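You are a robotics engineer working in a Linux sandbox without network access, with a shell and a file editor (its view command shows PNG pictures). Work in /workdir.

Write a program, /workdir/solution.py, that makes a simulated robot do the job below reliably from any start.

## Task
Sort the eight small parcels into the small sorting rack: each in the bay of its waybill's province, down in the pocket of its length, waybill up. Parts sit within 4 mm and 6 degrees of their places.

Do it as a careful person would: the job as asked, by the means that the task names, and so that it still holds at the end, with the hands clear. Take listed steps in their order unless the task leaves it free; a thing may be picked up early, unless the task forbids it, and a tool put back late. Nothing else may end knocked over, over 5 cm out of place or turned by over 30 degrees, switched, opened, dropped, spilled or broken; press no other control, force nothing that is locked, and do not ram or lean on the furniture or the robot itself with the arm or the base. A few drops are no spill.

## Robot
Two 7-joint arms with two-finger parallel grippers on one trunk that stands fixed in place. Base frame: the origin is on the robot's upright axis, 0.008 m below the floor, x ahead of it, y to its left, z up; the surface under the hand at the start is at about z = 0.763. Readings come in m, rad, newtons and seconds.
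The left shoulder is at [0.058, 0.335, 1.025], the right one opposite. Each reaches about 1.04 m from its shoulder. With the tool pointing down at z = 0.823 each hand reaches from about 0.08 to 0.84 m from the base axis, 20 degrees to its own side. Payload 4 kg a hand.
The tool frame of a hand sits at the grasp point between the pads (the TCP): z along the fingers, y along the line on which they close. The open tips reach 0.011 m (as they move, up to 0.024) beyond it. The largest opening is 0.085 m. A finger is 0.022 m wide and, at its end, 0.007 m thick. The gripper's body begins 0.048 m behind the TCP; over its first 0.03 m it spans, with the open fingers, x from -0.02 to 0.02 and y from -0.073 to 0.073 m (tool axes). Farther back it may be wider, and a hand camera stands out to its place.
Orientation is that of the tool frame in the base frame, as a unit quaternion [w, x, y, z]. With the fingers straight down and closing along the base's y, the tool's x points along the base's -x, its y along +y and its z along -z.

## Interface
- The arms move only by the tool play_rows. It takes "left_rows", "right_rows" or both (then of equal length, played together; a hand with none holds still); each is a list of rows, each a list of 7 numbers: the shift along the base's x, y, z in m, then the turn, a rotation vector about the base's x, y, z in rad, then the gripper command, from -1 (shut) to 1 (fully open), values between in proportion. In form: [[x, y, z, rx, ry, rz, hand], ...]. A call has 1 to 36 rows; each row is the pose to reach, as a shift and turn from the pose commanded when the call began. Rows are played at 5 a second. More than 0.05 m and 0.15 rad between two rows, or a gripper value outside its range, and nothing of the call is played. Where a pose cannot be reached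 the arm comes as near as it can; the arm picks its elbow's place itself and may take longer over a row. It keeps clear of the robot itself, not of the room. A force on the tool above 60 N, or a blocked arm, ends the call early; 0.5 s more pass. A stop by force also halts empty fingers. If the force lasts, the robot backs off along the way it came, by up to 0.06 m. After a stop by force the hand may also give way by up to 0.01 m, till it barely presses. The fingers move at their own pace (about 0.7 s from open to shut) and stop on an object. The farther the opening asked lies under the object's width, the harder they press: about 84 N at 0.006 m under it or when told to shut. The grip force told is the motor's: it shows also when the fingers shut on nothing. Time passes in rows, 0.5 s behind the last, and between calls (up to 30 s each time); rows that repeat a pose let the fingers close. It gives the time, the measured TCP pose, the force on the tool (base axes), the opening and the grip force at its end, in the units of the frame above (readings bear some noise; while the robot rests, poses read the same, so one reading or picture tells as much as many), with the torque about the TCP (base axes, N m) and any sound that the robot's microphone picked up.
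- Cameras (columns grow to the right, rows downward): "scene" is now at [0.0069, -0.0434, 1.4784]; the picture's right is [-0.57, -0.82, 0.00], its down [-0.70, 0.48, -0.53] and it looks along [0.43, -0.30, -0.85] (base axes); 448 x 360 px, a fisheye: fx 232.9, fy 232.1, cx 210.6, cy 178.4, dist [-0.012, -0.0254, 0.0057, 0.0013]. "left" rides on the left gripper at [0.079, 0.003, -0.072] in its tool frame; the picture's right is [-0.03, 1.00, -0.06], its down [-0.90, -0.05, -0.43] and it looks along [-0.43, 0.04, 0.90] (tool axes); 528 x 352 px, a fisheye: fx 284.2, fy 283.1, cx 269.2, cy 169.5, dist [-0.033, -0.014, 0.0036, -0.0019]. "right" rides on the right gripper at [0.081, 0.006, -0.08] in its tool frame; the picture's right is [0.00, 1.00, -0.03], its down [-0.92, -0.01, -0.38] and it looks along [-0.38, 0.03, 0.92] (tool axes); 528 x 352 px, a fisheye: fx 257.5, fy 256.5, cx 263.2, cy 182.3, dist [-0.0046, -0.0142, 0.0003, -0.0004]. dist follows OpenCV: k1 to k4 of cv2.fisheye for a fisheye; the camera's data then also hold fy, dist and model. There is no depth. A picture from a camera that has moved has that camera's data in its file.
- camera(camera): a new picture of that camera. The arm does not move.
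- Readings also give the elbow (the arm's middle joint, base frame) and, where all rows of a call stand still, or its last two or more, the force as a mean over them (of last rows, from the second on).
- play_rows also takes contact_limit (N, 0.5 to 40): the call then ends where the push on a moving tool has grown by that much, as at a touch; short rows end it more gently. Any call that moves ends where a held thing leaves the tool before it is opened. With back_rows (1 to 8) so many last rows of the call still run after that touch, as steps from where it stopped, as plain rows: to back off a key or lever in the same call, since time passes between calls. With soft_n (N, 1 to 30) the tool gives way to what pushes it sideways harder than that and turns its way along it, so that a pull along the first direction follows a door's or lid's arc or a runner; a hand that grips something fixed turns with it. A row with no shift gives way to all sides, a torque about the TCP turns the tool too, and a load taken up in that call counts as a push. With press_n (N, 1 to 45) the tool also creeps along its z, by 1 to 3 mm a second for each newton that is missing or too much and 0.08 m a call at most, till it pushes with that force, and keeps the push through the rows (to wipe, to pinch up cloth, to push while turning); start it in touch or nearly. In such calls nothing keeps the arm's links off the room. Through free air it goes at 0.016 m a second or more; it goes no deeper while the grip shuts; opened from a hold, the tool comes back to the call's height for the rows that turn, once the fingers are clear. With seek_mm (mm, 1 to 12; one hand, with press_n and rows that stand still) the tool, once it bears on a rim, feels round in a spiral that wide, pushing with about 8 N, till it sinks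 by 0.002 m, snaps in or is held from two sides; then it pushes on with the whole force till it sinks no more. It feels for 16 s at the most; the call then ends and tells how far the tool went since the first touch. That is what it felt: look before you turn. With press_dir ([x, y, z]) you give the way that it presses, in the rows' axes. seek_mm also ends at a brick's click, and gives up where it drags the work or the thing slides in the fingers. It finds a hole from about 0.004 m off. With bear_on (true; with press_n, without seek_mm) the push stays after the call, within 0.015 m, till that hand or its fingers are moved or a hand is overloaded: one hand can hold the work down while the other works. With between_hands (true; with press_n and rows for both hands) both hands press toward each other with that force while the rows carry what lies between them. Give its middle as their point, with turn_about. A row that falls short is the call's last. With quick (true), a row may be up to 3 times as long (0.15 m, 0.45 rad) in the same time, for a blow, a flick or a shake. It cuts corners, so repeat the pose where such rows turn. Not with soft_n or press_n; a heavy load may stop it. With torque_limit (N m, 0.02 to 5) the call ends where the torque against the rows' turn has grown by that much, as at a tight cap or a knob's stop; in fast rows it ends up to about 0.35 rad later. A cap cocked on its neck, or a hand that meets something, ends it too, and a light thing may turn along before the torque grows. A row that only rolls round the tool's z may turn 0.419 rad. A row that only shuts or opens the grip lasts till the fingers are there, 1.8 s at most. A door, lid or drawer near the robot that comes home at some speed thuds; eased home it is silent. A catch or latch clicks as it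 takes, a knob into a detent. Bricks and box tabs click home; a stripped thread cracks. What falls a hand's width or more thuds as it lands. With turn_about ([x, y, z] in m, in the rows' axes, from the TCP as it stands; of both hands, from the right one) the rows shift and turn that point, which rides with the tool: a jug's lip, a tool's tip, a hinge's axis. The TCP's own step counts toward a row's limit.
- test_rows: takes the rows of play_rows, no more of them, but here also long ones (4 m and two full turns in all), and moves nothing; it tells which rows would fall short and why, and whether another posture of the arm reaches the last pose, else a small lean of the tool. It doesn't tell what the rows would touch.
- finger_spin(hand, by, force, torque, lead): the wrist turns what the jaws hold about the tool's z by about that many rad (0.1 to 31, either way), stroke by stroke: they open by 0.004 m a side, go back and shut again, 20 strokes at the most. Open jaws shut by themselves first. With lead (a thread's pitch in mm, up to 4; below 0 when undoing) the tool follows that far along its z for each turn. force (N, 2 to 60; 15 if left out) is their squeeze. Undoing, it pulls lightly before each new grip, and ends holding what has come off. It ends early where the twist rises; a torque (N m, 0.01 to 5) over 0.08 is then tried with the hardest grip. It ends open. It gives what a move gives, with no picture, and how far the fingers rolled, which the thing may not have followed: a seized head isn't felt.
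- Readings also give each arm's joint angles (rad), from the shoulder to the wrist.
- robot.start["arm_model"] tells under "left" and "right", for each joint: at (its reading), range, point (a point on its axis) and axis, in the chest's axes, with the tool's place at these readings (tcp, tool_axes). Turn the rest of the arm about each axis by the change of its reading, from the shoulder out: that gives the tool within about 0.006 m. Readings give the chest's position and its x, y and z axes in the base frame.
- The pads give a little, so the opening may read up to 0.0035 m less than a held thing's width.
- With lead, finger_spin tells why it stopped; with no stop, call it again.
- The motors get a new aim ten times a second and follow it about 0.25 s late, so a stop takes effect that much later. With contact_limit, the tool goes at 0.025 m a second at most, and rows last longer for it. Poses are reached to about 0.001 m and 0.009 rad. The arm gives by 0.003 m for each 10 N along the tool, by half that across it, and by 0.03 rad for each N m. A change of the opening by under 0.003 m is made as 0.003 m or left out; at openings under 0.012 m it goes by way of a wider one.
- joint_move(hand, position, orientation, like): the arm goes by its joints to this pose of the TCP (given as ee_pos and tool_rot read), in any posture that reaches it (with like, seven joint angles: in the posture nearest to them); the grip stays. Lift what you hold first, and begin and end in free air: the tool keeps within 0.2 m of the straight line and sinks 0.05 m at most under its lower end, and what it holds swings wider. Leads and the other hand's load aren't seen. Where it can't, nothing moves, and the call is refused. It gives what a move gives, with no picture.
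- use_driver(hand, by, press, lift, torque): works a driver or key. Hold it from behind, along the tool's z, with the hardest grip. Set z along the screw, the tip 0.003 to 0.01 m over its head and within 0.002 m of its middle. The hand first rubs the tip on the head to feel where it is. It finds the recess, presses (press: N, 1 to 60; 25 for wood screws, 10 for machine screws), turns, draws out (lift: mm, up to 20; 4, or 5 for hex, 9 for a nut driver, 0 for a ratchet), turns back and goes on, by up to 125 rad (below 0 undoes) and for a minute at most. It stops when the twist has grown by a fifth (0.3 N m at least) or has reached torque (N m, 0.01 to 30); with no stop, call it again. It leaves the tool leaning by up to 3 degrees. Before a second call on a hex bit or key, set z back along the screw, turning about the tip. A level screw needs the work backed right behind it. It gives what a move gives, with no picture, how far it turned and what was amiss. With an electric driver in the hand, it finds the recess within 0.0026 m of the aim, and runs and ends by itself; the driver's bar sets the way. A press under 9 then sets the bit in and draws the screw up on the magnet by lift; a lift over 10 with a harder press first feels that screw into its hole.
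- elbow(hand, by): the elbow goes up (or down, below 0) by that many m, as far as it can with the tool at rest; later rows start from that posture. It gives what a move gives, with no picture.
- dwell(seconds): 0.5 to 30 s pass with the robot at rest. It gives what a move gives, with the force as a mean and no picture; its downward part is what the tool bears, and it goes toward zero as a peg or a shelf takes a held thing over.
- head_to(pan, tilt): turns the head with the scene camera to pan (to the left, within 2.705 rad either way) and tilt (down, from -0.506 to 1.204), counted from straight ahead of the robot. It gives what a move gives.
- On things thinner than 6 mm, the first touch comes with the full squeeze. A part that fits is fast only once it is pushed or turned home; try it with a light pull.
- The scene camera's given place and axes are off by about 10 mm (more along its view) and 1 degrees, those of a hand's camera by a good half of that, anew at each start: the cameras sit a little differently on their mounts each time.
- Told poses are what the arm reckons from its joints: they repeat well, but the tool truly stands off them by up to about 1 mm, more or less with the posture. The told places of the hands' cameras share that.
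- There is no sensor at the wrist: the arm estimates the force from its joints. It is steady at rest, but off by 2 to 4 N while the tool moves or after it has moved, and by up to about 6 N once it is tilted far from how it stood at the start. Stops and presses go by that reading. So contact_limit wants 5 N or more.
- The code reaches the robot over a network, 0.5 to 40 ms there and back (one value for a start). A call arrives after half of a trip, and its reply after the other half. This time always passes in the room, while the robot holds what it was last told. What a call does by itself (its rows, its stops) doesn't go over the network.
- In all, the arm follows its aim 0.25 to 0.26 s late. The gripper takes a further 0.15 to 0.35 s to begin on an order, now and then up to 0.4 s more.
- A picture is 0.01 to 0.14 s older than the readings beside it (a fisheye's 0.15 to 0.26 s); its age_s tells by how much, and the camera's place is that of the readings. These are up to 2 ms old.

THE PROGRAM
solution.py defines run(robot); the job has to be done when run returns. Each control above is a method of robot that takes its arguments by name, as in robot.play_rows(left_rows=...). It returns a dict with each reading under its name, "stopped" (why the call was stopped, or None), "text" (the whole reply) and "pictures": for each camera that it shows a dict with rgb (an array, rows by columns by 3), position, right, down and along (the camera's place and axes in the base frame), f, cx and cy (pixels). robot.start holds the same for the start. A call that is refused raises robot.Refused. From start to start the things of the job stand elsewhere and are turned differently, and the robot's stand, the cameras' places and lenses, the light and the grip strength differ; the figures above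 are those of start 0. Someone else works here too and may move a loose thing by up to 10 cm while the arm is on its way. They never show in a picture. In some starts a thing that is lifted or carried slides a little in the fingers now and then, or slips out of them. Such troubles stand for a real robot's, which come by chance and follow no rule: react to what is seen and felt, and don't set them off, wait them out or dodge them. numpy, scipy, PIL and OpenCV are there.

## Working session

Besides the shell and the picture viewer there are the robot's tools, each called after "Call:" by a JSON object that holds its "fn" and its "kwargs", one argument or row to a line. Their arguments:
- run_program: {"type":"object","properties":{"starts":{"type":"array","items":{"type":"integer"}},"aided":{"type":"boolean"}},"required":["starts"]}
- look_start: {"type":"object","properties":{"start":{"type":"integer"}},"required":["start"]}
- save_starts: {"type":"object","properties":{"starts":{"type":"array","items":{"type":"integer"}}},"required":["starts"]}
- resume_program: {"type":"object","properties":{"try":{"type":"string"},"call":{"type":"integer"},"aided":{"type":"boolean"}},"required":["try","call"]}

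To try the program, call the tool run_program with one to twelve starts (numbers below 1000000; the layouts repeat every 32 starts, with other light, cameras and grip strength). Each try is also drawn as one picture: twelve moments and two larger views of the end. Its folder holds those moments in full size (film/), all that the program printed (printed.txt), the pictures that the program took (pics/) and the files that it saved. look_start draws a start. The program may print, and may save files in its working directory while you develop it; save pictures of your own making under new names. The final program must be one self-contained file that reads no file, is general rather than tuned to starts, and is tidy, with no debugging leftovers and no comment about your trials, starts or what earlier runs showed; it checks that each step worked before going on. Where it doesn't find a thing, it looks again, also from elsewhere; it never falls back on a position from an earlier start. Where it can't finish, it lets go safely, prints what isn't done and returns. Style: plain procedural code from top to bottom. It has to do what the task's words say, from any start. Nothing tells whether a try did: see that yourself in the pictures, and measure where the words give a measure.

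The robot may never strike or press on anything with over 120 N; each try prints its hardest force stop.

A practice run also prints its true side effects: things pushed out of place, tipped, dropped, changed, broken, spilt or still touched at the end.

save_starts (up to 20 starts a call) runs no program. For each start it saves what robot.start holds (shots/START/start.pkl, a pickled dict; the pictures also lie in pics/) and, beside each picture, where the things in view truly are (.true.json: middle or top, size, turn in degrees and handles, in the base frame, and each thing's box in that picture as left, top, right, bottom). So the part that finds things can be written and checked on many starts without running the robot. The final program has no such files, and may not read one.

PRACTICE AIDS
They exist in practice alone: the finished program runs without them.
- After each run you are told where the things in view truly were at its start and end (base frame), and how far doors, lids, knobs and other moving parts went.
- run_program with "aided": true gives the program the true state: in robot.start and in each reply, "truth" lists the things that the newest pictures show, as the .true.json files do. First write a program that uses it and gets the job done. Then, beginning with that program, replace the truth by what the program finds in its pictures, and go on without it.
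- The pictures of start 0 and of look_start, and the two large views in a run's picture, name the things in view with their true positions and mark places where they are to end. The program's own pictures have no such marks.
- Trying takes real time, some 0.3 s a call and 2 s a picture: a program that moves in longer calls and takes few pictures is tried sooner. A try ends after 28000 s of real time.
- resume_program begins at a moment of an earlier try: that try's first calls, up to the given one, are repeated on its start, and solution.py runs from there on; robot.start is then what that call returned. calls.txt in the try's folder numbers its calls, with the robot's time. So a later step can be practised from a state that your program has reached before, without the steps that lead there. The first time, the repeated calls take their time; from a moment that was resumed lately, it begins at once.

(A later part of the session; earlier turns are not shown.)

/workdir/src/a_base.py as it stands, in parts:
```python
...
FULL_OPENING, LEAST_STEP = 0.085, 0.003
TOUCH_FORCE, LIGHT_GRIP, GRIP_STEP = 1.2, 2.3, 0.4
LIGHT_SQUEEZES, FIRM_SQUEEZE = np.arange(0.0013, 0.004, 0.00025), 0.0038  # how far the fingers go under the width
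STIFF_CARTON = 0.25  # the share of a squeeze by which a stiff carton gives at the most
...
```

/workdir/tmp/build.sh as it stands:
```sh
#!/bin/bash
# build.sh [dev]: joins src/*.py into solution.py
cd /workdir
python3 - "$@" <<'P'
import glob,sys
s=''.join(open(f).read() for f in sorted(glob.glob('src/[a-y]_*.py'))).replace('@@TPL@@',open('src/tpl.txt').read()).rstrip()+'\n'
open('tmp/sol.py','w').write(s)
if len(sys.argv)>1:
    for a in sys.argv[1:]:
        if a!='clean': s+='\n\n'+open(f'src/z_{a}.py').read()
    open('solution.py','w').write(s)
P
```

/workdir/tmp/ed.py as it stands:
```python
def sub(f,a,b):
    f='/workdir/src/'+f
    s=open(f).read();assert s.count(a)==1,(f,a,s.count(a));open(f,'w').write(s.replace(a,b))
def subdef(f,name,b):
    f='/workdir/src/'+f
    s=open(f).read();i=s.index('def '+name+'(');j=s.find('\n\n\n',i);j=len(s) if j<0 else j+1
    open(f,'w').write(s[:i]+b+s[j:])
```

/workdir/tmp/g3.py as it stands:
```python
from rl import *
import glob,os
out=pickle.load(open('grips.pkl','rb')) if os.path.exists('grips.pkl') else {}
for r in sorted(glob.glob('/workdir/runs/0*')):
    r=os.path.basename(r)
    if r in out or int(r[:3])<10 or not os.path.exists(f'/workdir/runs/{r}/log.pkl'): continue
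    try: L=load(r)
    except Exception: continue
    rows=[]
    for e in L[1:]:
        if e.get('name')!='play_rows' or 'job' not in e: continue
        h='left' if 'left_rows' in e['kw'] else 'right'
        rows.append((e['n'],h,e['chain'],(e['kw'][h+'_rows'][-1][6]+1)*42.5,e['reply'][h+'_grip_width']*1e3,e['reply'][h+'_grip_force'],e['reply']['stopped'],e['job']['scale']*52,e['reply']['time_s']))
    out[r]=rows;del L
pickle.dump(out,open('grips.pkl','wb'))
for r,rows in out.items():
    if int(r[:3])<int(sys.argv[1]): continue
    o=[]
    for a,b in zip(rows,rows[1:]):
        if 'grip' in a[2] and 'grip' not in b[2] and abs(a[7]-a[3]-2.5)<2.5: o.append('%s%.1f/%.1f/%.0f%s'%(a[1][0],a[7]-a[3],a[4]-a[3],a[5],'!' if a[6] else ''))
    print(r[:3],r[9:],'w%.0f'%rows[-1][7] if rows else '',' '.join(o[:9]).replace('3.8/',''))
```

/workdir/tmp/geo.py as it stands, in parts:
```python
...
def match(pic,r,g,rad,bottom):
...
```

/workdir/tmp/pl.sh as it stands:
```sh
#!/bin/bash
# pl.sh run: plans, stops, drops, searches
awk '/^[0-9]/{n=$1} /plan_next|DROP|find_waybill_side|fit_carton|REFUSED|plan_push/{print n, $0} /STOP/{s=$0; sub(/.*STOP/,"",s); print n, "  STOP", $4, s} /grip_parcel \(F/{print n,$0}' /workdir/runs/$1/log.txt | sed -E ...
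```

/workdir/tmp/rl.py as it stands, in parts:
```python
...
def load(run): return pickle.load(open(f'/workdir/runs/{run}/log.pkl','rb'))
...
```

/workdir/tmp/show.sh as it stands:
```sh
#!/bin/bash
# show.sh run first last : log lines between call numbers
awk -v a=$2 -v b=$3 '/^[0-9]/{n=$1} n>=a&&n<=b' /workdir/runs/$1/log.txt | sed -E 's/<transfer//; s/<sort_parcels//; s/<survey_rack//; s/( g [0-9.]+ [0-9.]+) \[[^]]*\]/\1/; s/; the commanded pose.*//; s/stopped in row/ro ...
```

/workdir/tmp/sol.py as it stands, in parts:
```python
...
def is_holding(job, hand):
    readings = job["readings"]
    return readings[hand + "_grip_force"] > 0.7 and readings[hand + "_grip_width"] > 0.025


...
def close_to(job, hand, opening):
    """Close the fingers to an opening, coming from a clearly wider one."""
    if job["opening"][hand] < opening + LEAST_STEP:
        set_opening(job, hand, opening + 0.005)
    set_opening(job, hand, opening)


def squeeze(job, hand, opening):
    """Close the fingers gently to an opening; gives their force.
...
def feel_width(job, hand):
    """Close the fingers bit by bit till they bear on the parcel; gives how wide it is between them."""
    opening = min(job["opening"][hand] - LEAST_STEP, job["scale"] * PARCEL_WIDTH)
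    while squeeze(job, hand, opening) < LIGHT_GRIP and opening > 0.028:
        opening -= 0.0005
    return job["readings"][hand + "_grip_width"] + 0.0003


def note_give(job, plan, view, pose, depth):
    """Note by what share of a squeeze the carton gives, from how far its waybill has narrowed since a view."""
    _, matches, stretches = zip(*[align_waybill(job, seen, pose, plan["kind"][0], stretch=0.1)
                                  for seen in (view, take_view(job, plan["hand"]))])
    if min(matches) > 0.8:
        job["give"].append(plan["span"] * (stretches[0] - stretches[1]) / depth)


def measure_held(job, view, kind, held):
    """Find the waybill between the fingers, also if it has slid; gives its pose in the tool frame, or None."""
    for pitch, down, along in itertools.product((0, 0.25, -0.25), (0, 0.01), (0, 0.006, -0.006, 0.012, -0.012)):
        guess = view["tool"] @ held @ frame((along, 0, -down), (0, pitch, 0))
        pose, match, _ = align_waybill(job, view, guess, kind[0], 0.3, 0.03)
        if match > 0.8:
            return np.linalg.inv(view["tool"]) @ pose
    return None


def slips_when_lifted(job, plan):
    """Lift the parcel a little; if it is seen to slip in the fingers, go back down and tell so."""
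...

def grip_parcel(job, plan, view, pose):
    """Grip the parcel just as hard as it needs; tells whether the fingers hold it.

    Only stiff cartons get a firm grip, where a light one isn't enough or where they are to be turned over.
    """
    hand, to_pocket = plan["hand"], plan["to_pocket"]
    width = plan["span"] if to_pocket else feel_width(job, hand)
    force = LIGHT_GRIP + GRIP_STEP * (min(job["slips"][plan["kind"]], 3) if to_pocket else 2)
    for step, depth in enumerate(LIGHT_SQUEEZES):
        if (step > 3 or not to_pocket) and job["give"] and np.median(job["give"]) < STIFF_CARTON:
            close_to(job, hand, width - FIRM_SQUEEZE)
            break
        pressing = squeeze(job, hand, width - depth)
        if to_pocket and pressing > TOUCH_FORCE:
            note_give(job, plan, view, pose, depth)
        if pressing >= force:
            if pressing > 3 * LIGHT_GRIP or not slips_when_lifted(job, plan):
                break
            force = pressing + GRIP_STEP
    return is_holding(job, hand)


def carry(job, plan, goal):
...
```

Call:
{"fn": "run_program", "kwargs": {
  "starts": [168,149,163,128,147,143],
  "aided": true
}}

```text
start 168: the program ran to its end; ended at 428 s after 254 calls; force stops 0; side effects: none; picture: runs/049_start168/film.png
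truly, at the start (base frame, m): long small parcel middle [0.479, 0.272, 0.777], turned -99.0 degrees; short small parcel middle [0.71, -0.447, 0.78], turned -140.0 degrees; short small parcel middle [0.492, 0.174, 0.778], turned 45.0 degrees; long small parcel middle [0.662, -0.351, 0.775], turned 96.0 degrees; short small parcel middle [0.614, 0.287, 0.781], turned -37.0 degrees; long small parcel middle [0.573, -0.472, 0.776], turned 113.0 degrees; long small parcel middle [0.629, 0.193, 0.778], turned 89.0 degrees; short small parcel middle [0.534, -0.393, 0.779], turned 147.0 degrees; small sorting rack middle [0.586, -0.087, 0.791], turned -87.0 degrees; grey post tray middle [0.548, 0.233, 0.758], turned -86.0 degrees
truly, at the end (base frame, m): long small parcel middle [0.684, -0.126, 0.835], turned -87.0 degrees; short small parcel middle [0.498, -0.047, 0.791], turned -87.0 degrees; short small parcel middle [0.662, -0.038, 0.836], turned 94.0 degrees; long small parcel middle [0.519, -0.135, 0.786], turned 94.0 degrees; short small parcel middle [0.506, -0.22, 0.792], turned -86.0 degrees; long small parcel middle [0.675, 0.048, 0.834], turned 94.0 degrees; long small parcel middle [0.509, 0.037, 0.789], turned 93.0 degrees; short small parcel middle [0.674, -0.21, 0.837], turned 93.0 degrees; grey post tray middle [0.548, 0.233, 0.758], turned -86.0 degrees; green post tray middle [0.614, -0.421, 0.758], turned -74.0 degrees
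All eight parcels are in their pockets.

start 149: the program ran to its end; ended at 539 s after 334 calls; force stops 0; side effects: none; picture: runs/049_start149/film.png
truly, at the start (base frame, m): long small parcel middle [0.697, -0.419, 0.778], turned 134.0 degrees; short small parcel middle [0.781, 0.246, 0.78], turned -99.0 degrees; short small parcel middle [0.539, -0.379, 0.779], turned 96.0 degrees; long small parcel middle [0.618, 0.288, 0.776], turned -11.0 degrees; short small parcel middle [0.632, 0.381, 0.781], turned 76.0 degrees; long small parcel middle [0.803, 0.364, 0.777], turned 166.0 degrees; long small parcel middle [0.564, -0.29, 0.779], turned -78.0 degrees; short small parcel middle [0.692, -0.31, 0.779], turned 146.0 degrees; small sorting rack middle [0.611, -0.019, 0.79], turned -89.0 degrees; grey post tray middle [0.628, -0.361, 0.761], turned 84.0 degrees
truly, at the end (base frame, m): long small parcel middle [0.697, -0.056, 0.829], turned 91.0 degrees; short small parcel middle [0.534, 0.019, 0.79], turned -89.0 degrees; short small parcel middle [0.681, 0.022, 0.83], turned 91.0 degrees; long small parcel middle [0.55, -0.059, 0.785], turned -88.0 degrees; short small parcel middle [0.538, -0.133, 0.791], turned 91.0 degrees; long small parcel middle [0.693, 0.096, 0.828], turned 92.0 degrees; long small parcel middle [0.546, 0.093, 0.788], turned -89.0 degrees; short small parcel middle [0.684, -0.13, 0.831], turned 92.0 degrees; grey post tray middle [0.628, -0.361, 0.761], turned 84.0 degrees; green post tray middle [0.708, 0.323, 0.761], turned 82.0 degrees
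All eight parcels are in their pockets.

start 163: the program ran to its end; ended at 489 s after 259 calls; force stops 0; side effects: none; picture: runs/049_start163/film.png
truly, at the start (base frame, m): long small parcel middle [0.684, 0.228, 0.779], turned -94.0 degrees; short small parcel middle [0.704, 0.32, 0.783], turned 65.0 degrees; short small parcel middle [0.55, -0.356, 0.781], turned 88.0 degrees; long small parcel middle [0.575, 0.349, 0.777], turned -140.0 degrees; short small parcel middle [0.527, 0.262, 0.784], turned -111.0 degrees; long small parcel middle [0.531, -0.44, 0.778], turned -84.0 degrees; long small parcel middle [0.682, -0.368, 0.781], turned -95.0 degrees; short small parcel middle [0.656, -0.465, 0.782], turned 157.0 degrees; green post tray middle [0.599, -0.412, 0.761], turned -101.0 degrees; small sorting rack middle [0.634, -0.054, 0.794], turned -111.0 degrees; grey post tray middle [0.632, 0.311, 0.761], turned -99.0 degrees
truly, at the end (base frame, m): long small parcel middle [0.708, -0.131, 0.838], turned -111.0 degrees; short small parcel middle [0.569, 0.019, 0.794], turned 69.0 degrees; short small parcel middle [0.724, -0.041, 0.839], turned 69.0 degrees; long small parcel middle [0.552, -0.07, 0.788], turned -111.0 degrees; short small parcel middle [0.506, -0.143, 0.795], turned -111.0 degrees; long small parcel middle [0.771, 0.033, 0.837], turned -111.0 degrees; long small parcel middle [0.614, 0.092, 0.792], turned -111.0 degrees; short small parcel middle [0.663, -0.203, 0.84], turned 69.0 degrees; green post tray middle [0.599, -0.412, 0.761], turned -101.0 degrees; grey post tray middle [0.633, 0.311, 0.761], turned -99.0 degrees
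All eight parcels are in their pockets.

start 128: the program ran to its end; ended at 452 s after 260 calls; force stops 0; side effects: none; picture: runs/049_start128/film.png
truly, at the start (base frame, m): long small parcel middle [0.619, 0.13, 0.788], turned 93.0 degrees; short small parcel middle [0.578, -0.559, 0.792], turned -131.0 degrees; short small parcel middle [0.761, 0.123, 0.79], turned -140.0 degrees; long small parcel middle [0.604, -0.444, 0.786], turned 99.0 degrees; short small parcel middle [0.755, -0.476, 0.793], turned -169.0 degrees; long small parcel middle [0.731, -0.57, 0.787], turned 101.0 degrees; long small parcel middle [0.761, 0.222, 0.79], turned -102.0 degrees; short small parcel middle [0.618, 0.261, 0.791], turned -87.0 degrees; small sorting rack middle [0.662, -0.158, 0.803], turned -92.0 degrees; green post tray middle [0.693, 0.175, 0.77], turned -104.0 degrees
truly, at the end (base frame, m): long small parcel middle [0.756, -0.204, 0.847], turned 89.0 degrees; short small parcel middle [0.577, -0.111, 0.803], turned -92.0 degrees; short small parcel middle [0.744, -0.116, 0.848], turned -92.0 degrees; long small parcel middle [0.591, -0.2, 0.797], turned 88.0 degrees; short small parcel middle [0.572, -0.284, 0.804], turned -92.0 degrees; long small parcel middle [0.762, -0.032, 0.846], turned 89.0 degrees; long small parcel middle [0.595, -0.027, 0.8], turned -92.0 degrees; short small parcel middle [0.74, -0.29, 0.849], turned -92.0 degrees; grey post tray middle [0.667, -0.514, 0.77], turned -97.0 degrees
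All eight parcels are in their pockets.

start 147: the program ran to its end; ended at 491 s after 298 calls; force stops 0; side effects: none; picture: runs/049_start147/film.png
truly, at the start (base frame, m): long small parcel middle [0.455, -0.457, 0.773], turned -116.0 degrees; short small parcel middle [0.65, 0.106, 0.776], turned 90.0 degrees; short small parcel middle [0.462, -0.558, 0.774], turned 77.0 degrees; long small parcel middle [0.49, 0.105, 0.771], turned -81.0 degrees; short small parcel middle [0.615, -0.451, 0.777], turned 128.0 degrees; long small parcel middle [0.604, -0.54, 0.772], turned 119.0 degrees; long small parcel middle [0.675, 0.186, 0.774], turned 94.0 degrees; short small parcel middle [0.499, 0.21, 0.775], turned 4.0 degrees; small sorting rack middle [0.537, -0.149, 0.787], turned -90.0 degrees; grey post tray middle [0.524, -0.5, 0.756], turned -86.0 degrees; green post tray middle [0.582, 0.152, 0.756], turned -94.0 degrees
truly, at the end (base frame, m): long small parcel middle [0.628, -0.19, 0.828], turned -90.0 degrees; short small parcel middle [0.455, -0.106, 0.787], turned 90.0 degrees; short small parcel middle [0.613, -0.106, 0.829], turned 90.0 degrees; long small parcel middle [0.471, -0.191, 0.781], turned -90.0 degrees; short small parcel middle [0.456, -0.269, 0.788], turned 90.0 degrees; long small parcel middle [0.626, -0.026, 0.827], turned 90.0 degrees; long small parcel middle [0.469, -0.027, 0.785], turned 90.0 degrees; short small parcel middle [0.614, -0.27, 0.831], turned -90.0 degrees; grey post tray middle [0.524, -0.5, 0.756], turned -86.0 degrees; green post tray middle [0.582, 0.152, 0.756], turned -94.0 degrees
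All eight parcels are in their pockets.

start 143: the program ran to its end; ended at 456 s after 263 calls; force stops 0; side effects: none; picture: runs/049_start143/film.png
truly, at the start (base frame, m): long small parcel middle [0.538, -0.345, 0.784], turned -113.0 degrees; short small parcel middle [0.527, -0.416, 0.787], turned 66.0 degrees; short small parcel middle [0.72, -0.395, 0.785], turned -28.0 degrees; long small parcel middle [0.687, -0.482, 0.782], turned 71.0 degrees; short small parcel middle [0.568, 0.387, 0.788], turned 131.0 degrees; long small parcel middle [0.605, 0.305, 0.783], turned -76.0 degrees; long small parcel middle [0.722, 0.415, 0.785], turned 120.0 degrees; short small parcel middle [0.742, 0.318, 0.786], turned 98.0 degrees; small sorting rack middle [0.625, -0.078, 0.798], turned -102.0 degrees; green post tray middle [0.669, 0.35, 0.766], turned -80.0 degrees; grey post tray middle [0.613, -0.414, 0.766], turned -109.0 degrees
truly, at the end (base frame, m): long small parcel middle [0.708, -0.141, 0.842], turned -102.0 degrees; short small parcel middle [0.551, -0.018, 0.798], turned 78.0 degrees; short small parcel middle [0.711, -0.051, 0.843], turned -102.0 degrees; long small parcel middle [0.548, -0.107, 0.793], turned 78.0 degrees; short small parcel middle [0.515, -0.185, 0.799], turned 78.0 degrees; long small parcel middle [0.745, 0.027, 0.841], turned -102.0 degrees; long small parcel middle [0.583, 0.06, 0.796], turned 78.0 degrees; short small parcel middle [0.679, -0.219, 0.844], turned 78.0 degrees; grey post tray middle [0.613, -0.414, 0.766], turned -109.0 degrees; green post tray middle [0.669, 0.35, 0.766], turned -80.0 degrees
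All eight parcels are in their pockets.
```

```bash
cd /workdir/tmp && cat > g8.py <<'P'
import pickle,sys,re,numpy as np
out=pickle.load(open('grips.pkl','rb'))
for r in out:
    if not r.startswith(tuple(sys.argv[1:])): continue
    rows=out[r];line=[];o=[]
    for a,b in zip(rows,rows[1:]):
        if 'grip' in b[2] and 'slips' not in b[2] and b[3]<a[3]-.2 and b[5]>.7: line.append((b[7]-b[3],b[5]))
        elif 'grip' not in b[2] and line: o.append(('%.1f/%.1f'%(max(x[0] for x in line),line[-1][1])).replace('3.8/','F'));line=[]
    txt=open(f'/workdir/runs/{r}/log.txt').read();g=re.findall(r'grip_parcel \(\w+\S*, array\(\[(.*?)\]',txt,re.S)
    g=np.array([float(x) for x in g[-1].split(',')]) if g else [0]
    print(r[9:],' '.join(o),'| give %.2f±%.2f'%(np.median(g),np.std(g)),'lifts',sum('slips_when' in b[2] for b in rows),'drops',[b[0] for b in rows if 'left the tool' in str(b[6])])
P
python3 g3.py 99 && python3 g8.py 049; for r in ../runs/049_*; do echo "$(basename $r) $(./pl.sh $(basename $r) | grep -v 'lower_into_pocket.*contact' | tr '\n' ';' | cut -c1-300)"; done
```

```text
128 0.6/4.7 0.2/2.3 0.9/6.8 0.9/6.3 0.9/7.9 0.6/4.4 0.9/6.5 0.9/6.5 | give 0.05±0.08 lifts 7 drops []
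143 1.1/3.3 0.8/2.9 0.8/3.0 0.8/3.0 0.8/3.3 1.1/3.7 0.8/3.5 0.8/2.3 | give 0.24±0.10 lifts 8 drops []
147 1.7/4.5 0.9/2.3 0.9/3.0 1.7/4.0 0.9/2.4 0.3/2.7 0.5/2.9 1.7/3.8 | give 0.04±0.04 lifts 10 drops []
149 F6.5 F6.2 F6.3 F6.1 F6.3 0.7/2.5 F8.1 0.7/2.8 | give 0.17±0.08 lifts 2 drops []
163 0.3/6.3 0.9/9.3 0.9/9.5 0.9/8.9 0.6/5.5 0.9/8.7 0.9/8.9 0.3/7.3 | give 0.17±0.09 lifts 6 drops []
168 0.4/3.0 0.8/4.6 0.4/2.7 0.6/5.8 0.4/2.5 0.8/5.1 0.6/4.9 0.4/2.4 | give 0.22±0.08 lifts 8 drops []
049_start128 257 None;
049_start143 258 None;
049_start147 244 None;293 None;
049_start149 331 None;
049_start163 181 None;256 None;
049_start168 251 None;
```

```bash
cd /workdir/tmp && python3 - <<'P'
from ed import *
sub('f_work.py','''    """Close the fingers bit by bit till they bear on the parcel; gives how wide it is between them."""''','''    """Close the fingers bit by bit till they grip the parcel lightly; gives about how wide it is between them."""''')
sub('f_work.py','return job["readings"][hand + "_grip_width"] + 0.0003','return opening + LIGHT_SQUEEZES[0]')
sub('f_work.py','def measure_held(','''def cartons_are_stiff(job):
    return len(job["give"]) > 0 and np.median(job["give"]) < STIFF_CARTON


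def measure_held(''')
subdef('f_work.py','grip_parcel','''def grip_parcel(job, plan, view, pose):
    """Grip the parcel just as hard as it needs; tells whether the fingers hold it.

    Only a stiff carton is gripped firmly, and only where the first few light squeezes aren't enough.
    """
    hand, width = plan["hand"], plan["span"]
    force = LIGHT_GRIP + GRIP_STEP * min(job["slips"][plan["kind"]], 3)
    if not plan["to_pocket"]:
        width, force = feel_width(job, hand), TURNING_GRIP if cartons_are_stiff(job) else force + GRIP_STEP
    for step, depth in enumerate(LIGHT_SQUEEZES):
        if step > 3 and cartons_are_stiff(job):
            close_to(job, hand, width - FIRM_SQUEEZE)
            break
        pressing = squeeze(job, hand, width - depth)
        if plan["to_pocket"] and pressing > TOUCH_FORCE:
            note_give(job, plan, view, pose, depth)
        if pressing >= force:
            if pressing > 3 * LIGHT_GRIP or not slips_when_lifted(job, plan):
                break
            force = pressing + GRIP_STEP
    return is_holding(job, hand)
''')
sub('a_base.py','TOUCH_FORCE, LIGHT_GRIP, GRIP_STEP = 1.2, 2.3, 0.4','TOUCH_FORCE, LIGHT_GRIP, TURNING_GRIP, GRIP_STEP = 1.2, 2.3, 5.0, 0.4')
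P
cd .. && tmp/build.sh log drop && awk 'length>120{print FILENAME": "FNR}' tmp/sol.py
```

```text
(no output)
```

Call:
{"fn": "run_program", "kwargs": {
  "starts": [164,143,163,146],
  "aided": true
}}

```text
start 164: the program ran to its end; ended at 540 s after 303 calls; force stops 0; side effects: none; picture: runs/050_start164/film.png
truly, at the start (base frame, m): long small parcel middle [0.499, -0.357, 0.769], turned -101.0 degrees; short small parcel middle [0.632, -0.361, 0.772], turned -153.0 degrees; short small parcel middle [0.782, 0.331, 0.77], turned 132.0 degrees; long small parcel middle [0.644, -0.262, 0.768], turned -101.0 degrees; short small parcel middle [0.485, -0.271, 0.773], turned -101.0 degrees; long small parcel middle [0.733, 0.236, 0.769], turned 38.0 degrees; long small parcel middle [0.612, 0.373, 0.77], turned 135.0 degrees; short small parcel middle [0.591, 0.251, 0.771], turned 67.0 degrees; green post tray middle [0.571, -0.314, 0.754], turned -97.0 degrees; small sorting rack middle [0.628, 0.007, 0.781], turned -110.0 degrees; grey post tray middle [0.677, 0.307, 0.754], turned -103.0 degrees
truly, at the end (base frame, m): long small parcel middle [0.692, -0.058, 0.819], turned -111.0 degrees; short small parcel middle [0.572, 0.068, 0.781], turned -110.0 degrees; short small parcel middle [0.705, 0.019, 0.82], turned 69.0 degrees; long small parcel middle [0.558, -0.008, 0.777], turned -110.0 degrees; short small parcel middle [0.521, -0.07, 0.782], turned -110.0 degrees; long small parcel middle [0.742, 0.081, 0.818], turned 70.0 degrees; long small parcel middle [0.609, 0.131, 0.78], turned 70.0 degrees; short small parcel middle [0.654, -0.12, 0.821], turned 70.0 degrees; green post tray middle [0.571,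 -0.314, 0.754], turned -97.0 degrees; grey post tray middle [0.677, 0.307, 0.754], turned -103.0 degrees
All eight parcels are in their pockets.

start 143: the program ran to its end; ended at 2418 s after 1209 calls; force stops 0; side effects: none; picture: runs/050_start143/film.png
truly, at the start (base frame, m): long small parcel middle [0.538, -0.345, 0.784], turned -113.0 degrees; short small parcel middle [0.527, -0.416, 0.787], turned 66.0 degrees; short small parcel middle [0.72, -0.395, 0.785], turned -28.0 degrees; long small parcel middle [0.687, -0.482, 0.782], turned 71.0 degrees; short small parcel middle [0.568, 0.387, 0.788], turned 131.0 degrees; long small parcel middle [0.605, 0.305, 0.783], turned -76.0 degrees; long small parcel middle [0.722, 0.415, 0.785], turned 120.0 degrees; short small parcel middle [0.742, 0.318, 0.786], turned 98.0 degrees; small sorting rack middle [0.625, -0.078, 0.798], turned -102.0 degrees; green post tray middle [0.669, 0.35, 0.766], turned -80.0 degrees; grey post tray middle [0.613, -0.414, 0.766], turned -109.0 degrees
truly, at the end (base frame, m): long small parcel middle [0.709, -0.142, 0.842], turned 78.0 degrees; short small parcel middle [0.55, -0.018, 0.798], turned 78.0 degrees; short small parcel middle [0.713, -0.052, 0.843], turned 78.0 degrees; long small parcel middle [0.548, -0.107, 0.793], turned 78.0 degrees; short small parcel middle [0.514, -0.185, 0.799], turned 77.0 degrees; long small parcel middle [0.746, 0.027, 0.841], turned -102.0 degrees; long small parcel middle [0.583, 0.06, 0.796], turned 78.0 degrees; short small parcel middle [0.677, -0.219, 0.844], turned 78.0 degrees; grey post tray middle [0.611, -0.415, 0.766], turned -108.0 degrees; green post tray middle [0.669, 0.35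, 0.766], turned -80.0 degrees
All eight parcels are in their pockets.

start 163: the program ran to its end; ended at 2642 s after 1147 calls; force stops 0; side effects: small henan long on the floor; picture: runs/050_start163/film.png
truly, at the start (base frame, m): long small parcel middle [0.684, 0.228, 0.779], turned -94.0 degrees; short small parcel middle [0.704, 0.32, 0.783], turned 65.0 degrees; short small parcel middle [0.55, -0.356, 0.781], turned 88.0 degrees; long small parcel middle [0.575, 0.349, 0.777], turned -140.0 degrees; short small parcel middle [0.527, 0.262, 0.784], turned -111.0 degrees; long small parcel middle [0.531, -0.44, 0.778], turned -84.0 degrees; long small parcel middle [0.682, -0.368, 0.781], turned -95.0 degrees; short small parcel middle [0.656, -0.465, 0.782], turned 157.0 degrees; green post tray middle [0.599, -0.412, 0.761], turned -101.0 degrees; small sorting rack middle [0.634, -0.054, 0.794], turned -111.0 degrees; grey post tray middle [0.632, 0.311, 0.761], turned -99.0 degrees
truly, at the end (base frame, m): long small parcel middle [0.708, -0.127, 0.838], turned -112.0 degrees; short small parcel middle [0.574, 0.025, 0.794], turned 68.0 degrees; short small parcel middle [0.728, -0.037, 0.839], turned 69.0 degrees; long small parcel middle [0.555, -0.065, 0.788], turned -112.0 degrees; short small parcel middle [0.508, -0.138, 0.795], turned -110.0 degrees; long small parcel middle [0.774, 0.035, 0.837], turned 68.0 degrees; long small parcel middle [0.444, 0.027, 0.022], turned -170.0 degrees; short small parcel middle [0.663, -0.198, 0.84], turned 66.0 degrees; green post tray middle [0.598, -0.417, 0.761], turned -101.0 degrees; grey post tray middle [0.632, 0.311, 0.761], turned -99.0 degrees
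Not sorted: long parcel for HENAN

start 146: the program ran to its end; ended at 568 s after 336 calls; force stops 0; side effects: none; picture: runs/050_start146/film.png
truly, at the start (base frame, m): long small parcel middle [0.505, -0.466, 0.779], turned 95.0 degrees; short small parcel middle [0.52, -0.361, 0.782], turned 64.0 degrees; short small parcel middle [0.614, -0.542, 0.78], turned 76.0 degrees; long small parcel middle [0.641, -0.449, 0.777], turned 52.0 degrees; short small parcel middle [0.569, 0.175, 0.783], turned 167.0 degrees; long small parcel middle [0.701, 0.136, 0.778], turned -102.0 degrees; long small parcel middle [0.558, 0.275, 0.78], turned 104.0 degrees; short small parcel middle [0.712, 0.253, 0.781], turned 145.0 degrees; green post tray middle [0.58, -0.45, 0.761], turned -118.0 degrees; grey post tray middle [0.633, 0.215, 0.761], turned -97.0 degrees; small sorting rack middle [0.617, -0.102, 0.792], turned -96.0 degrees
truly, at the end (base frame, m): long small parcel middle [0.703, -0.153, 0.834], turned 84.0 degrees; short small parcel middle [0.54, -0.052, 0.792], turned 84.0 degrees; short small parcel middle [0.697, -0.069, 0.835], turned 84.0 degrees; long small parcel middle [0.547, -0.137, 0.787], turned 83.0 degrees; short small parcel middle [0.524, -0.214, 0.793], turned 84.0 degrees; long small parcel middle [0.722, 0.009, 0.833], turned -96.0 degrees; long small parcel middle [0.565, 0.026, 0.79], turned 84.0 degrees; short small parcel middle [0.681, -0.231, 0.836], turned 84.0 degrees; green post tray middle [0.58, -0.45, 0.761], turned -118.0 degrees; grey post tray middle [0.633, 0.215, 0.761], turned -97.0 degrees
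All eight parcels are in their pockets.
```

```bash
cd /workdir/tmp && tail -3 ../solution.py && for r in 050_start163 050_start143; do echo $r; ./pl.sh $r | grep -vE 'lower_into_pocket.*contact|fit_carton' | sed -E 's/<transfer<sort_parcels//; s/find_waybill_side/side/' | cut -c1-125 | head -48; done
```

```text
    set_opening(job, hand, opening + 0.02)
    set_opening(job, hand, opening)
    return False
050_start163
103 DROP JIAl 0.0
131 side [698.9 -140.4 827.6 -24.8 9 173 ]
131 JIAl right False -2.63 grip [-68 0 -22] parcel [699 -140 828 -25 9 173] pick [-12 58 -13] place [-91 -22 0]
259 STOP move<carry<carry<set_down  5  the held thing left the tool
275 side [687.2 -127.4 829.7 -22.1 9.7 -175.2]
275 JIAl right False -2.17 grip [-58 0 -22] parcel [687 -127 830 -22 10 -175] pick [-30 58 9] place [-91 -22 0]
441 side [675.8 -147.9 855.6 -20.8 10 90.2]
441 JIAl right False -3.81 grip [-70 0 -22] parcel [676 -148 856 -21 10 90] pick [-21 58 0] place [-1 -22 0]
615 side [668.1 -149.7 845.8 -108.3 -29 -178.8]
615 JIAl right False -1.55 grip [55 0 -22] parcel [668 -150 846 -108 -29 -179] pick [74 61 -2] place [-91 0 0]
658 side [627.5 -238.4 808.9 71.9 -64.1 -179 ]
658 JIAl right False -1.7 grip [58 0 -31] parcel [628 -238 809 72 -64 -179] pick [73 -4 0] place [89 22 0]
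705 side [611.1 -401.7 818.4 -101 -89.3 9.7]
842 DROP HENl -0.7
870 side [492.7 -51.7 783.9 157.6 -4.5 179.3]
870 HENl left False -2.09 grip [58 0 -24] parcel [493 -52 784 158 -4 179] pick [-24 64 2] place [89 -22 0]
988 JIAl right -0.72 grip [0 0 0] parcel [611 -402 818 -101 -89 10] pick [89 -46 0] place [-22 43 0]
1016 None
1058 None
1101 None
1144 None
050_start143
57 DROP JIAs 0.0
85 side [662.2 -308.8 826.9 18.9 -53.9 53.3]
85 JIAs right -0.77 grip [0 0 -4] parcel [662 -309 827 19 -54 53] pick [-134 -33 -34] place [-12 29 0]
163 DROP JIAl 0.0
190 side [731.7 146.6 759 166.4 0 179.6]
190 JIAl right False -3.64 grip [27 0 -43] parcel [732 147 759 166 0 180] pick [-14 45 1] place [89 -45 0]
227 STOP move<set_down  4  contact
260 side [654.9 -428.9 825.6 -82.5 89.6 12.4]
260 JIAl right -1.96 grip [0 0 4] parcel [655 -429 826 -82 90 12] pick [-95 -39 0] place [-12 50 0]
328 DROP HENl -0.7
335 HENl left -0.01 grip [0 0 -4] parcel [623 321 829 -176 22 0] pick [4 42 1] place [-12 20 0]
480 DROP ZHEl -0.7
507 side [542.9 -392.5 766.4 -13.8 0.1 175.8]
507 ZHEl right False -3.41 grip [-27 0 -43] parcel [543 -392 766 -14 0 176] pick [-10 44 -6] place [89 -45 0]
651 side [550.4 -436.4 766.5 59.3 0.1 175.4]
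651 ZHEl right False -3.64 grip [27 0 -43] parcel [550 -436 766 59 0 175] pick [-125 45 6] place [89 -45 0]
776 STOP set_opening<squeeze<grip_parcel  1  the held thing left the tool
806 side [506.9 -371.2 798.3 -172 -4.8 87.5]
806 ZHEl right False -0.19 grip [0 24 -23] parcel [507 -371 798 -172 -5 88] pick [8 7 2] place [-94 11 0]
958 STOP move<set_down  5  contact
982 side [648.9 -441.3 768.5 85.5 0 170.2]
982 ZHEl right False -3.47 grip [27 0 -43] parcel [649 -441 768 86 0 170] pick [-104 44 14] place [89 -45 0]
1099 STOP move<set_down  4  contact
1113 side [559 -414.4 826.8 -118.3 -89.7 126.3]
1113 ZHEl right False -0.78 grip [57 0 -23] parcel [559 -414 827 -118 -90 126] pick [8 22 0] place [-91 22 0]
1163 STOP move<set_down  4  contact
1176 side [646.1 -418 827 100.8 -89.9 168.2]
1176 ZHEl right -0.64 grip [0 0 -2] parcel [646 -418 827 101 -90 168] pick [89 -47 0] place [-12 43 0]
1204 None
```

```bash
cd /workdir/tmp && for r in 050_start163 050_start143; do echo $r; python3 - $r <<'P'
import re,sys
o=[];cur=None
for l in open(f'/workdir/runs/{sys.argv[1]}/log.txt'):
    if 'plan_next' in l:
        if cur: print('  ',' '.join(cur[:1]+cur[1:][-15:]))
        cur=[] if ', False,' in l else None
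    m=re.match(r'(\d+) [\d.]+ [lr] (\S+) .* g ([\d.]+) ([\d.]+)',l)
    if m and cur is not None:
        n,ch,w,f=int(m[1]),m[2],float(m[3])*1e3,float(m[4])
        if not cur: cur.append(f'{n}:')
        tag='f' if 'feel' in ch else 'L' if 'slips' in ch else 's' if 'squeeze' in ch else 'F' if 'grip_p' in ch else 'C' if 'carry' in ch else 'D' if 'set_down' in ch else None
        if tag and (f>.7 or tag in 'CDF'): cur.append('%s%.0f/%.1f'%(tag,w,f))
P
done
```

```text
050_start163
   132: f54/0.9 f46/0.8 f44/0.9 f44/3.5 s44/2.7 s44/3.0 s44/2.3 s44/3.4 F47/0.5 F42/4.3 C42/7.4
   276: f43/1.4 f43/1.4 f42/4.3 s43/1.8 s43/8.0 C42/0.0 C42/0.0
   442: f41/4.4 s41/2.5 s43/0.8 s41/8.8 C40/0.1 C40/0.0
   616: f58/3.8 s58/6.9 C56/0.1 C56/0.0 C56/0.0
   659: f57/2.3 s57/1.1 s57/5.6 L56/2.8 C56/2.0 D56/2.7
   871: f56/3.5 s56/1.6 s56/6.7 L56/5.4 C56/0.1 C56/0.0
050_start143
   191: f57/2.5 s57/3.4 s57/3.1 s57/3.2 s57/4.0 F56/8.2 C56/7.8 C56/7.9 D56/7.0
   508: f46/0.9 f46/2.6 s46/3.8 s46/3.6 s46/3.6 s46/3.5 F49/0.1 F45/7.7 C45/7.6 C45/6.9
   652: f44/2.2 f44/3.4 s44/3.0 s44/3.0 s44/3.7 s50/1.7 F44/3.6 F44/8.7 C44/8.7 C44/8.6 C44/8.4
   807: f43/2.3 s42/3.3 s42/3.4 s42/3.5 s42/3.1 F45/0.0 F42/8.2 C42/8.5 C42/8.5 D42/8.2
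   983: f47/1.9 f47/3.0 s47/3.7 s47/3.3 s47/3.3 s47/3.7 F47/8.3 C47/8.1 C47/8.7 C47/8.6 D47/8.1
   1114: f55/2.1 f55/3.1 s55/3.6 s55/3.8 s55/3.4 s55/5.3 L55/6.4 C55/6.1 C55/6.5 D55/6.2
```

```bash
cd /workdir/tmp && ./show.sh 050_start163 870 880 | cut -c1-140; ./show.sh 050_start163 940 988 | grep -vE "squeeze|search|note_parcels" | cut -c1-140 | tail -12; ls ../runs/050_start163/pics | grep png | awk -F_ '$1>840 && $1<990' | tr '\n' ' '
```

```text
870 PIC right look_at<search 1407 382
 note_parcels [JIAs, ZHEs, ZHEl]
 fit_carton (([494.3, -52.7, 807.6, 157.6, -4.5, 179.3]), 0.29)
 fit_carton (([829.3, -460.9, 847.2, 103.8, 0.4, -69. ]), 0.09)
 find_waybill_side [492.7 -51.7 783.9 157.6 -4.5 179.3]
 plan_next ((HENAN, long), left, False, -2.09, gap, 0.008, grip, ([58., 0., -24.]), parcel, ([493., -52., 784., 158., -4., 179.]), pick, ([-
871 1719.3 r move<travel<park<make_room<reach_for [420.1 -473.7 1079.5] [-0.1 17.4 0.1] F [0.1, -3.6, 0.1] g 0.0852 0.0 
872 1730.0 r unwind<make_room<reach_for [420.9 -419.8 1079.5] [0.2 17.6 -0.4] F [-2.0, -1.7, -0.1] g 0.0852 0.1 
873 1734.9 l move<travel<reach_for [440.6 -31.8 881.8] [-23.6 63.6 1.5] F [0.3, -0.4, 2.1] g 0.0727 0.0 
874 PIC left reach_for 1437 396
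 note_parcels [JIAs, ZHEs, JIAl, HENs, ZHEl]
875 1738.8 l move<reach_for [440.3 -31. 850.3] [-23.6 63.6 1.5] F [0.5, -0.1, 1.5] g 0.0727 0.0 
876 PIC left reach_for 1441 397
 note_parcels [JIAs, ZHEs, JIAl, HENs, ZHEl]
877 1743.3 l move<reach_for [441.7 -30.4 811.5] [-24.4 64.1 1.8] F [-0.1, 0.4, 1.5] g 0.0727 0.1 
878 PIC left reach_for 1446 399
 note_parcels [JIAs, ZHEs, JIAl, HENs, ZHEl]
879 1746.3 l set_opening<close_to<squeeze<feel_width<grip_parcel [441.7 -30.5 811.7] [-24.3 64.1 1.6] F [-0.1, 0.4, 1.5] g 0.06 0.0 
880 1747.4 l set_opening<squeeze<feel_width<grip_parcel [441.7 -30.4 811.7] [-24.3 64.1 1.6] F [-0.1, 0.4, 1.5] g 0.06 0.0 
982 1998.9 l move<lower_into_pocket [555.1 -64.6 834.4] [-21.1 20.7 -0.1] F [-1.1, 0.9, -4.4] g 0.0559 9.3 
983 PIC left lower_into_pocket 1693 459
 measure_held [-0.5 0.7 1.7 0.4 19.8 -0.5]
 fit_rack (0.61, 76, ([-0.2, -0.7, 0. , -0.2]))
984 2001.1 l move<lower_into_pocket [554.2 -64.4 811.3] [-21.6 20.7 0.2] F [-0.8, -0.4, -1.8] g 0.0559 9.6 
985 PIC left lower_into_pocket 1696 459
 measure_held [-0.5 0.3 1.5 0.4 20.4 -0.4]
 fit_rack (0.63, 64, ([-0.3, -0. , -0. , -0.1]))
986 2002.8 l set_opening<let_go [554.2 -64.4 812.5] [-21.6 20.7 0.2] F [-1.9, -0.2, -0.4] g 0.0648 0.7 
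987 2004.5 l move<let_go [554.3 -64.6 861.8] [-21.6 20.7 0.2] F [-0.6, 0.6, -2.0] g 0.0648 0.0 
988 PIC left transfer 1699 459
 plan_next ((JIANGSU, long), right, True, -0.72, gap, 0.008, grip, ([0., 0., -0.]), parcel, ([611., -402., 818., -101., -89., 10.]), pick, (
842_left.png 845_left.png 848_left.png 855_left.png 857_left.png 859_left.png 861_left.png 864_left.png 865_left.png 867_left.png 872_left.png 874_left.png 877_left.png 879_left.png 882_left.png 884_left.png 887_left.png 890_right.png 892_right.png 895_right.png 900_right.png 901_right.png 903_right.png 909_right.png 913_right.png 915_right.png 917_right.png 919_right.png 921_right.png 923_right.png 925_right.png 928_right.png 931_right.png 933_right.png 937_left.png 939_left.png 941_left.png 959_left.png 961_left.png 967_left.png 972_left.png 975_right.png 978_left.png 981_right.png 984_left.png 987_right.png 
```

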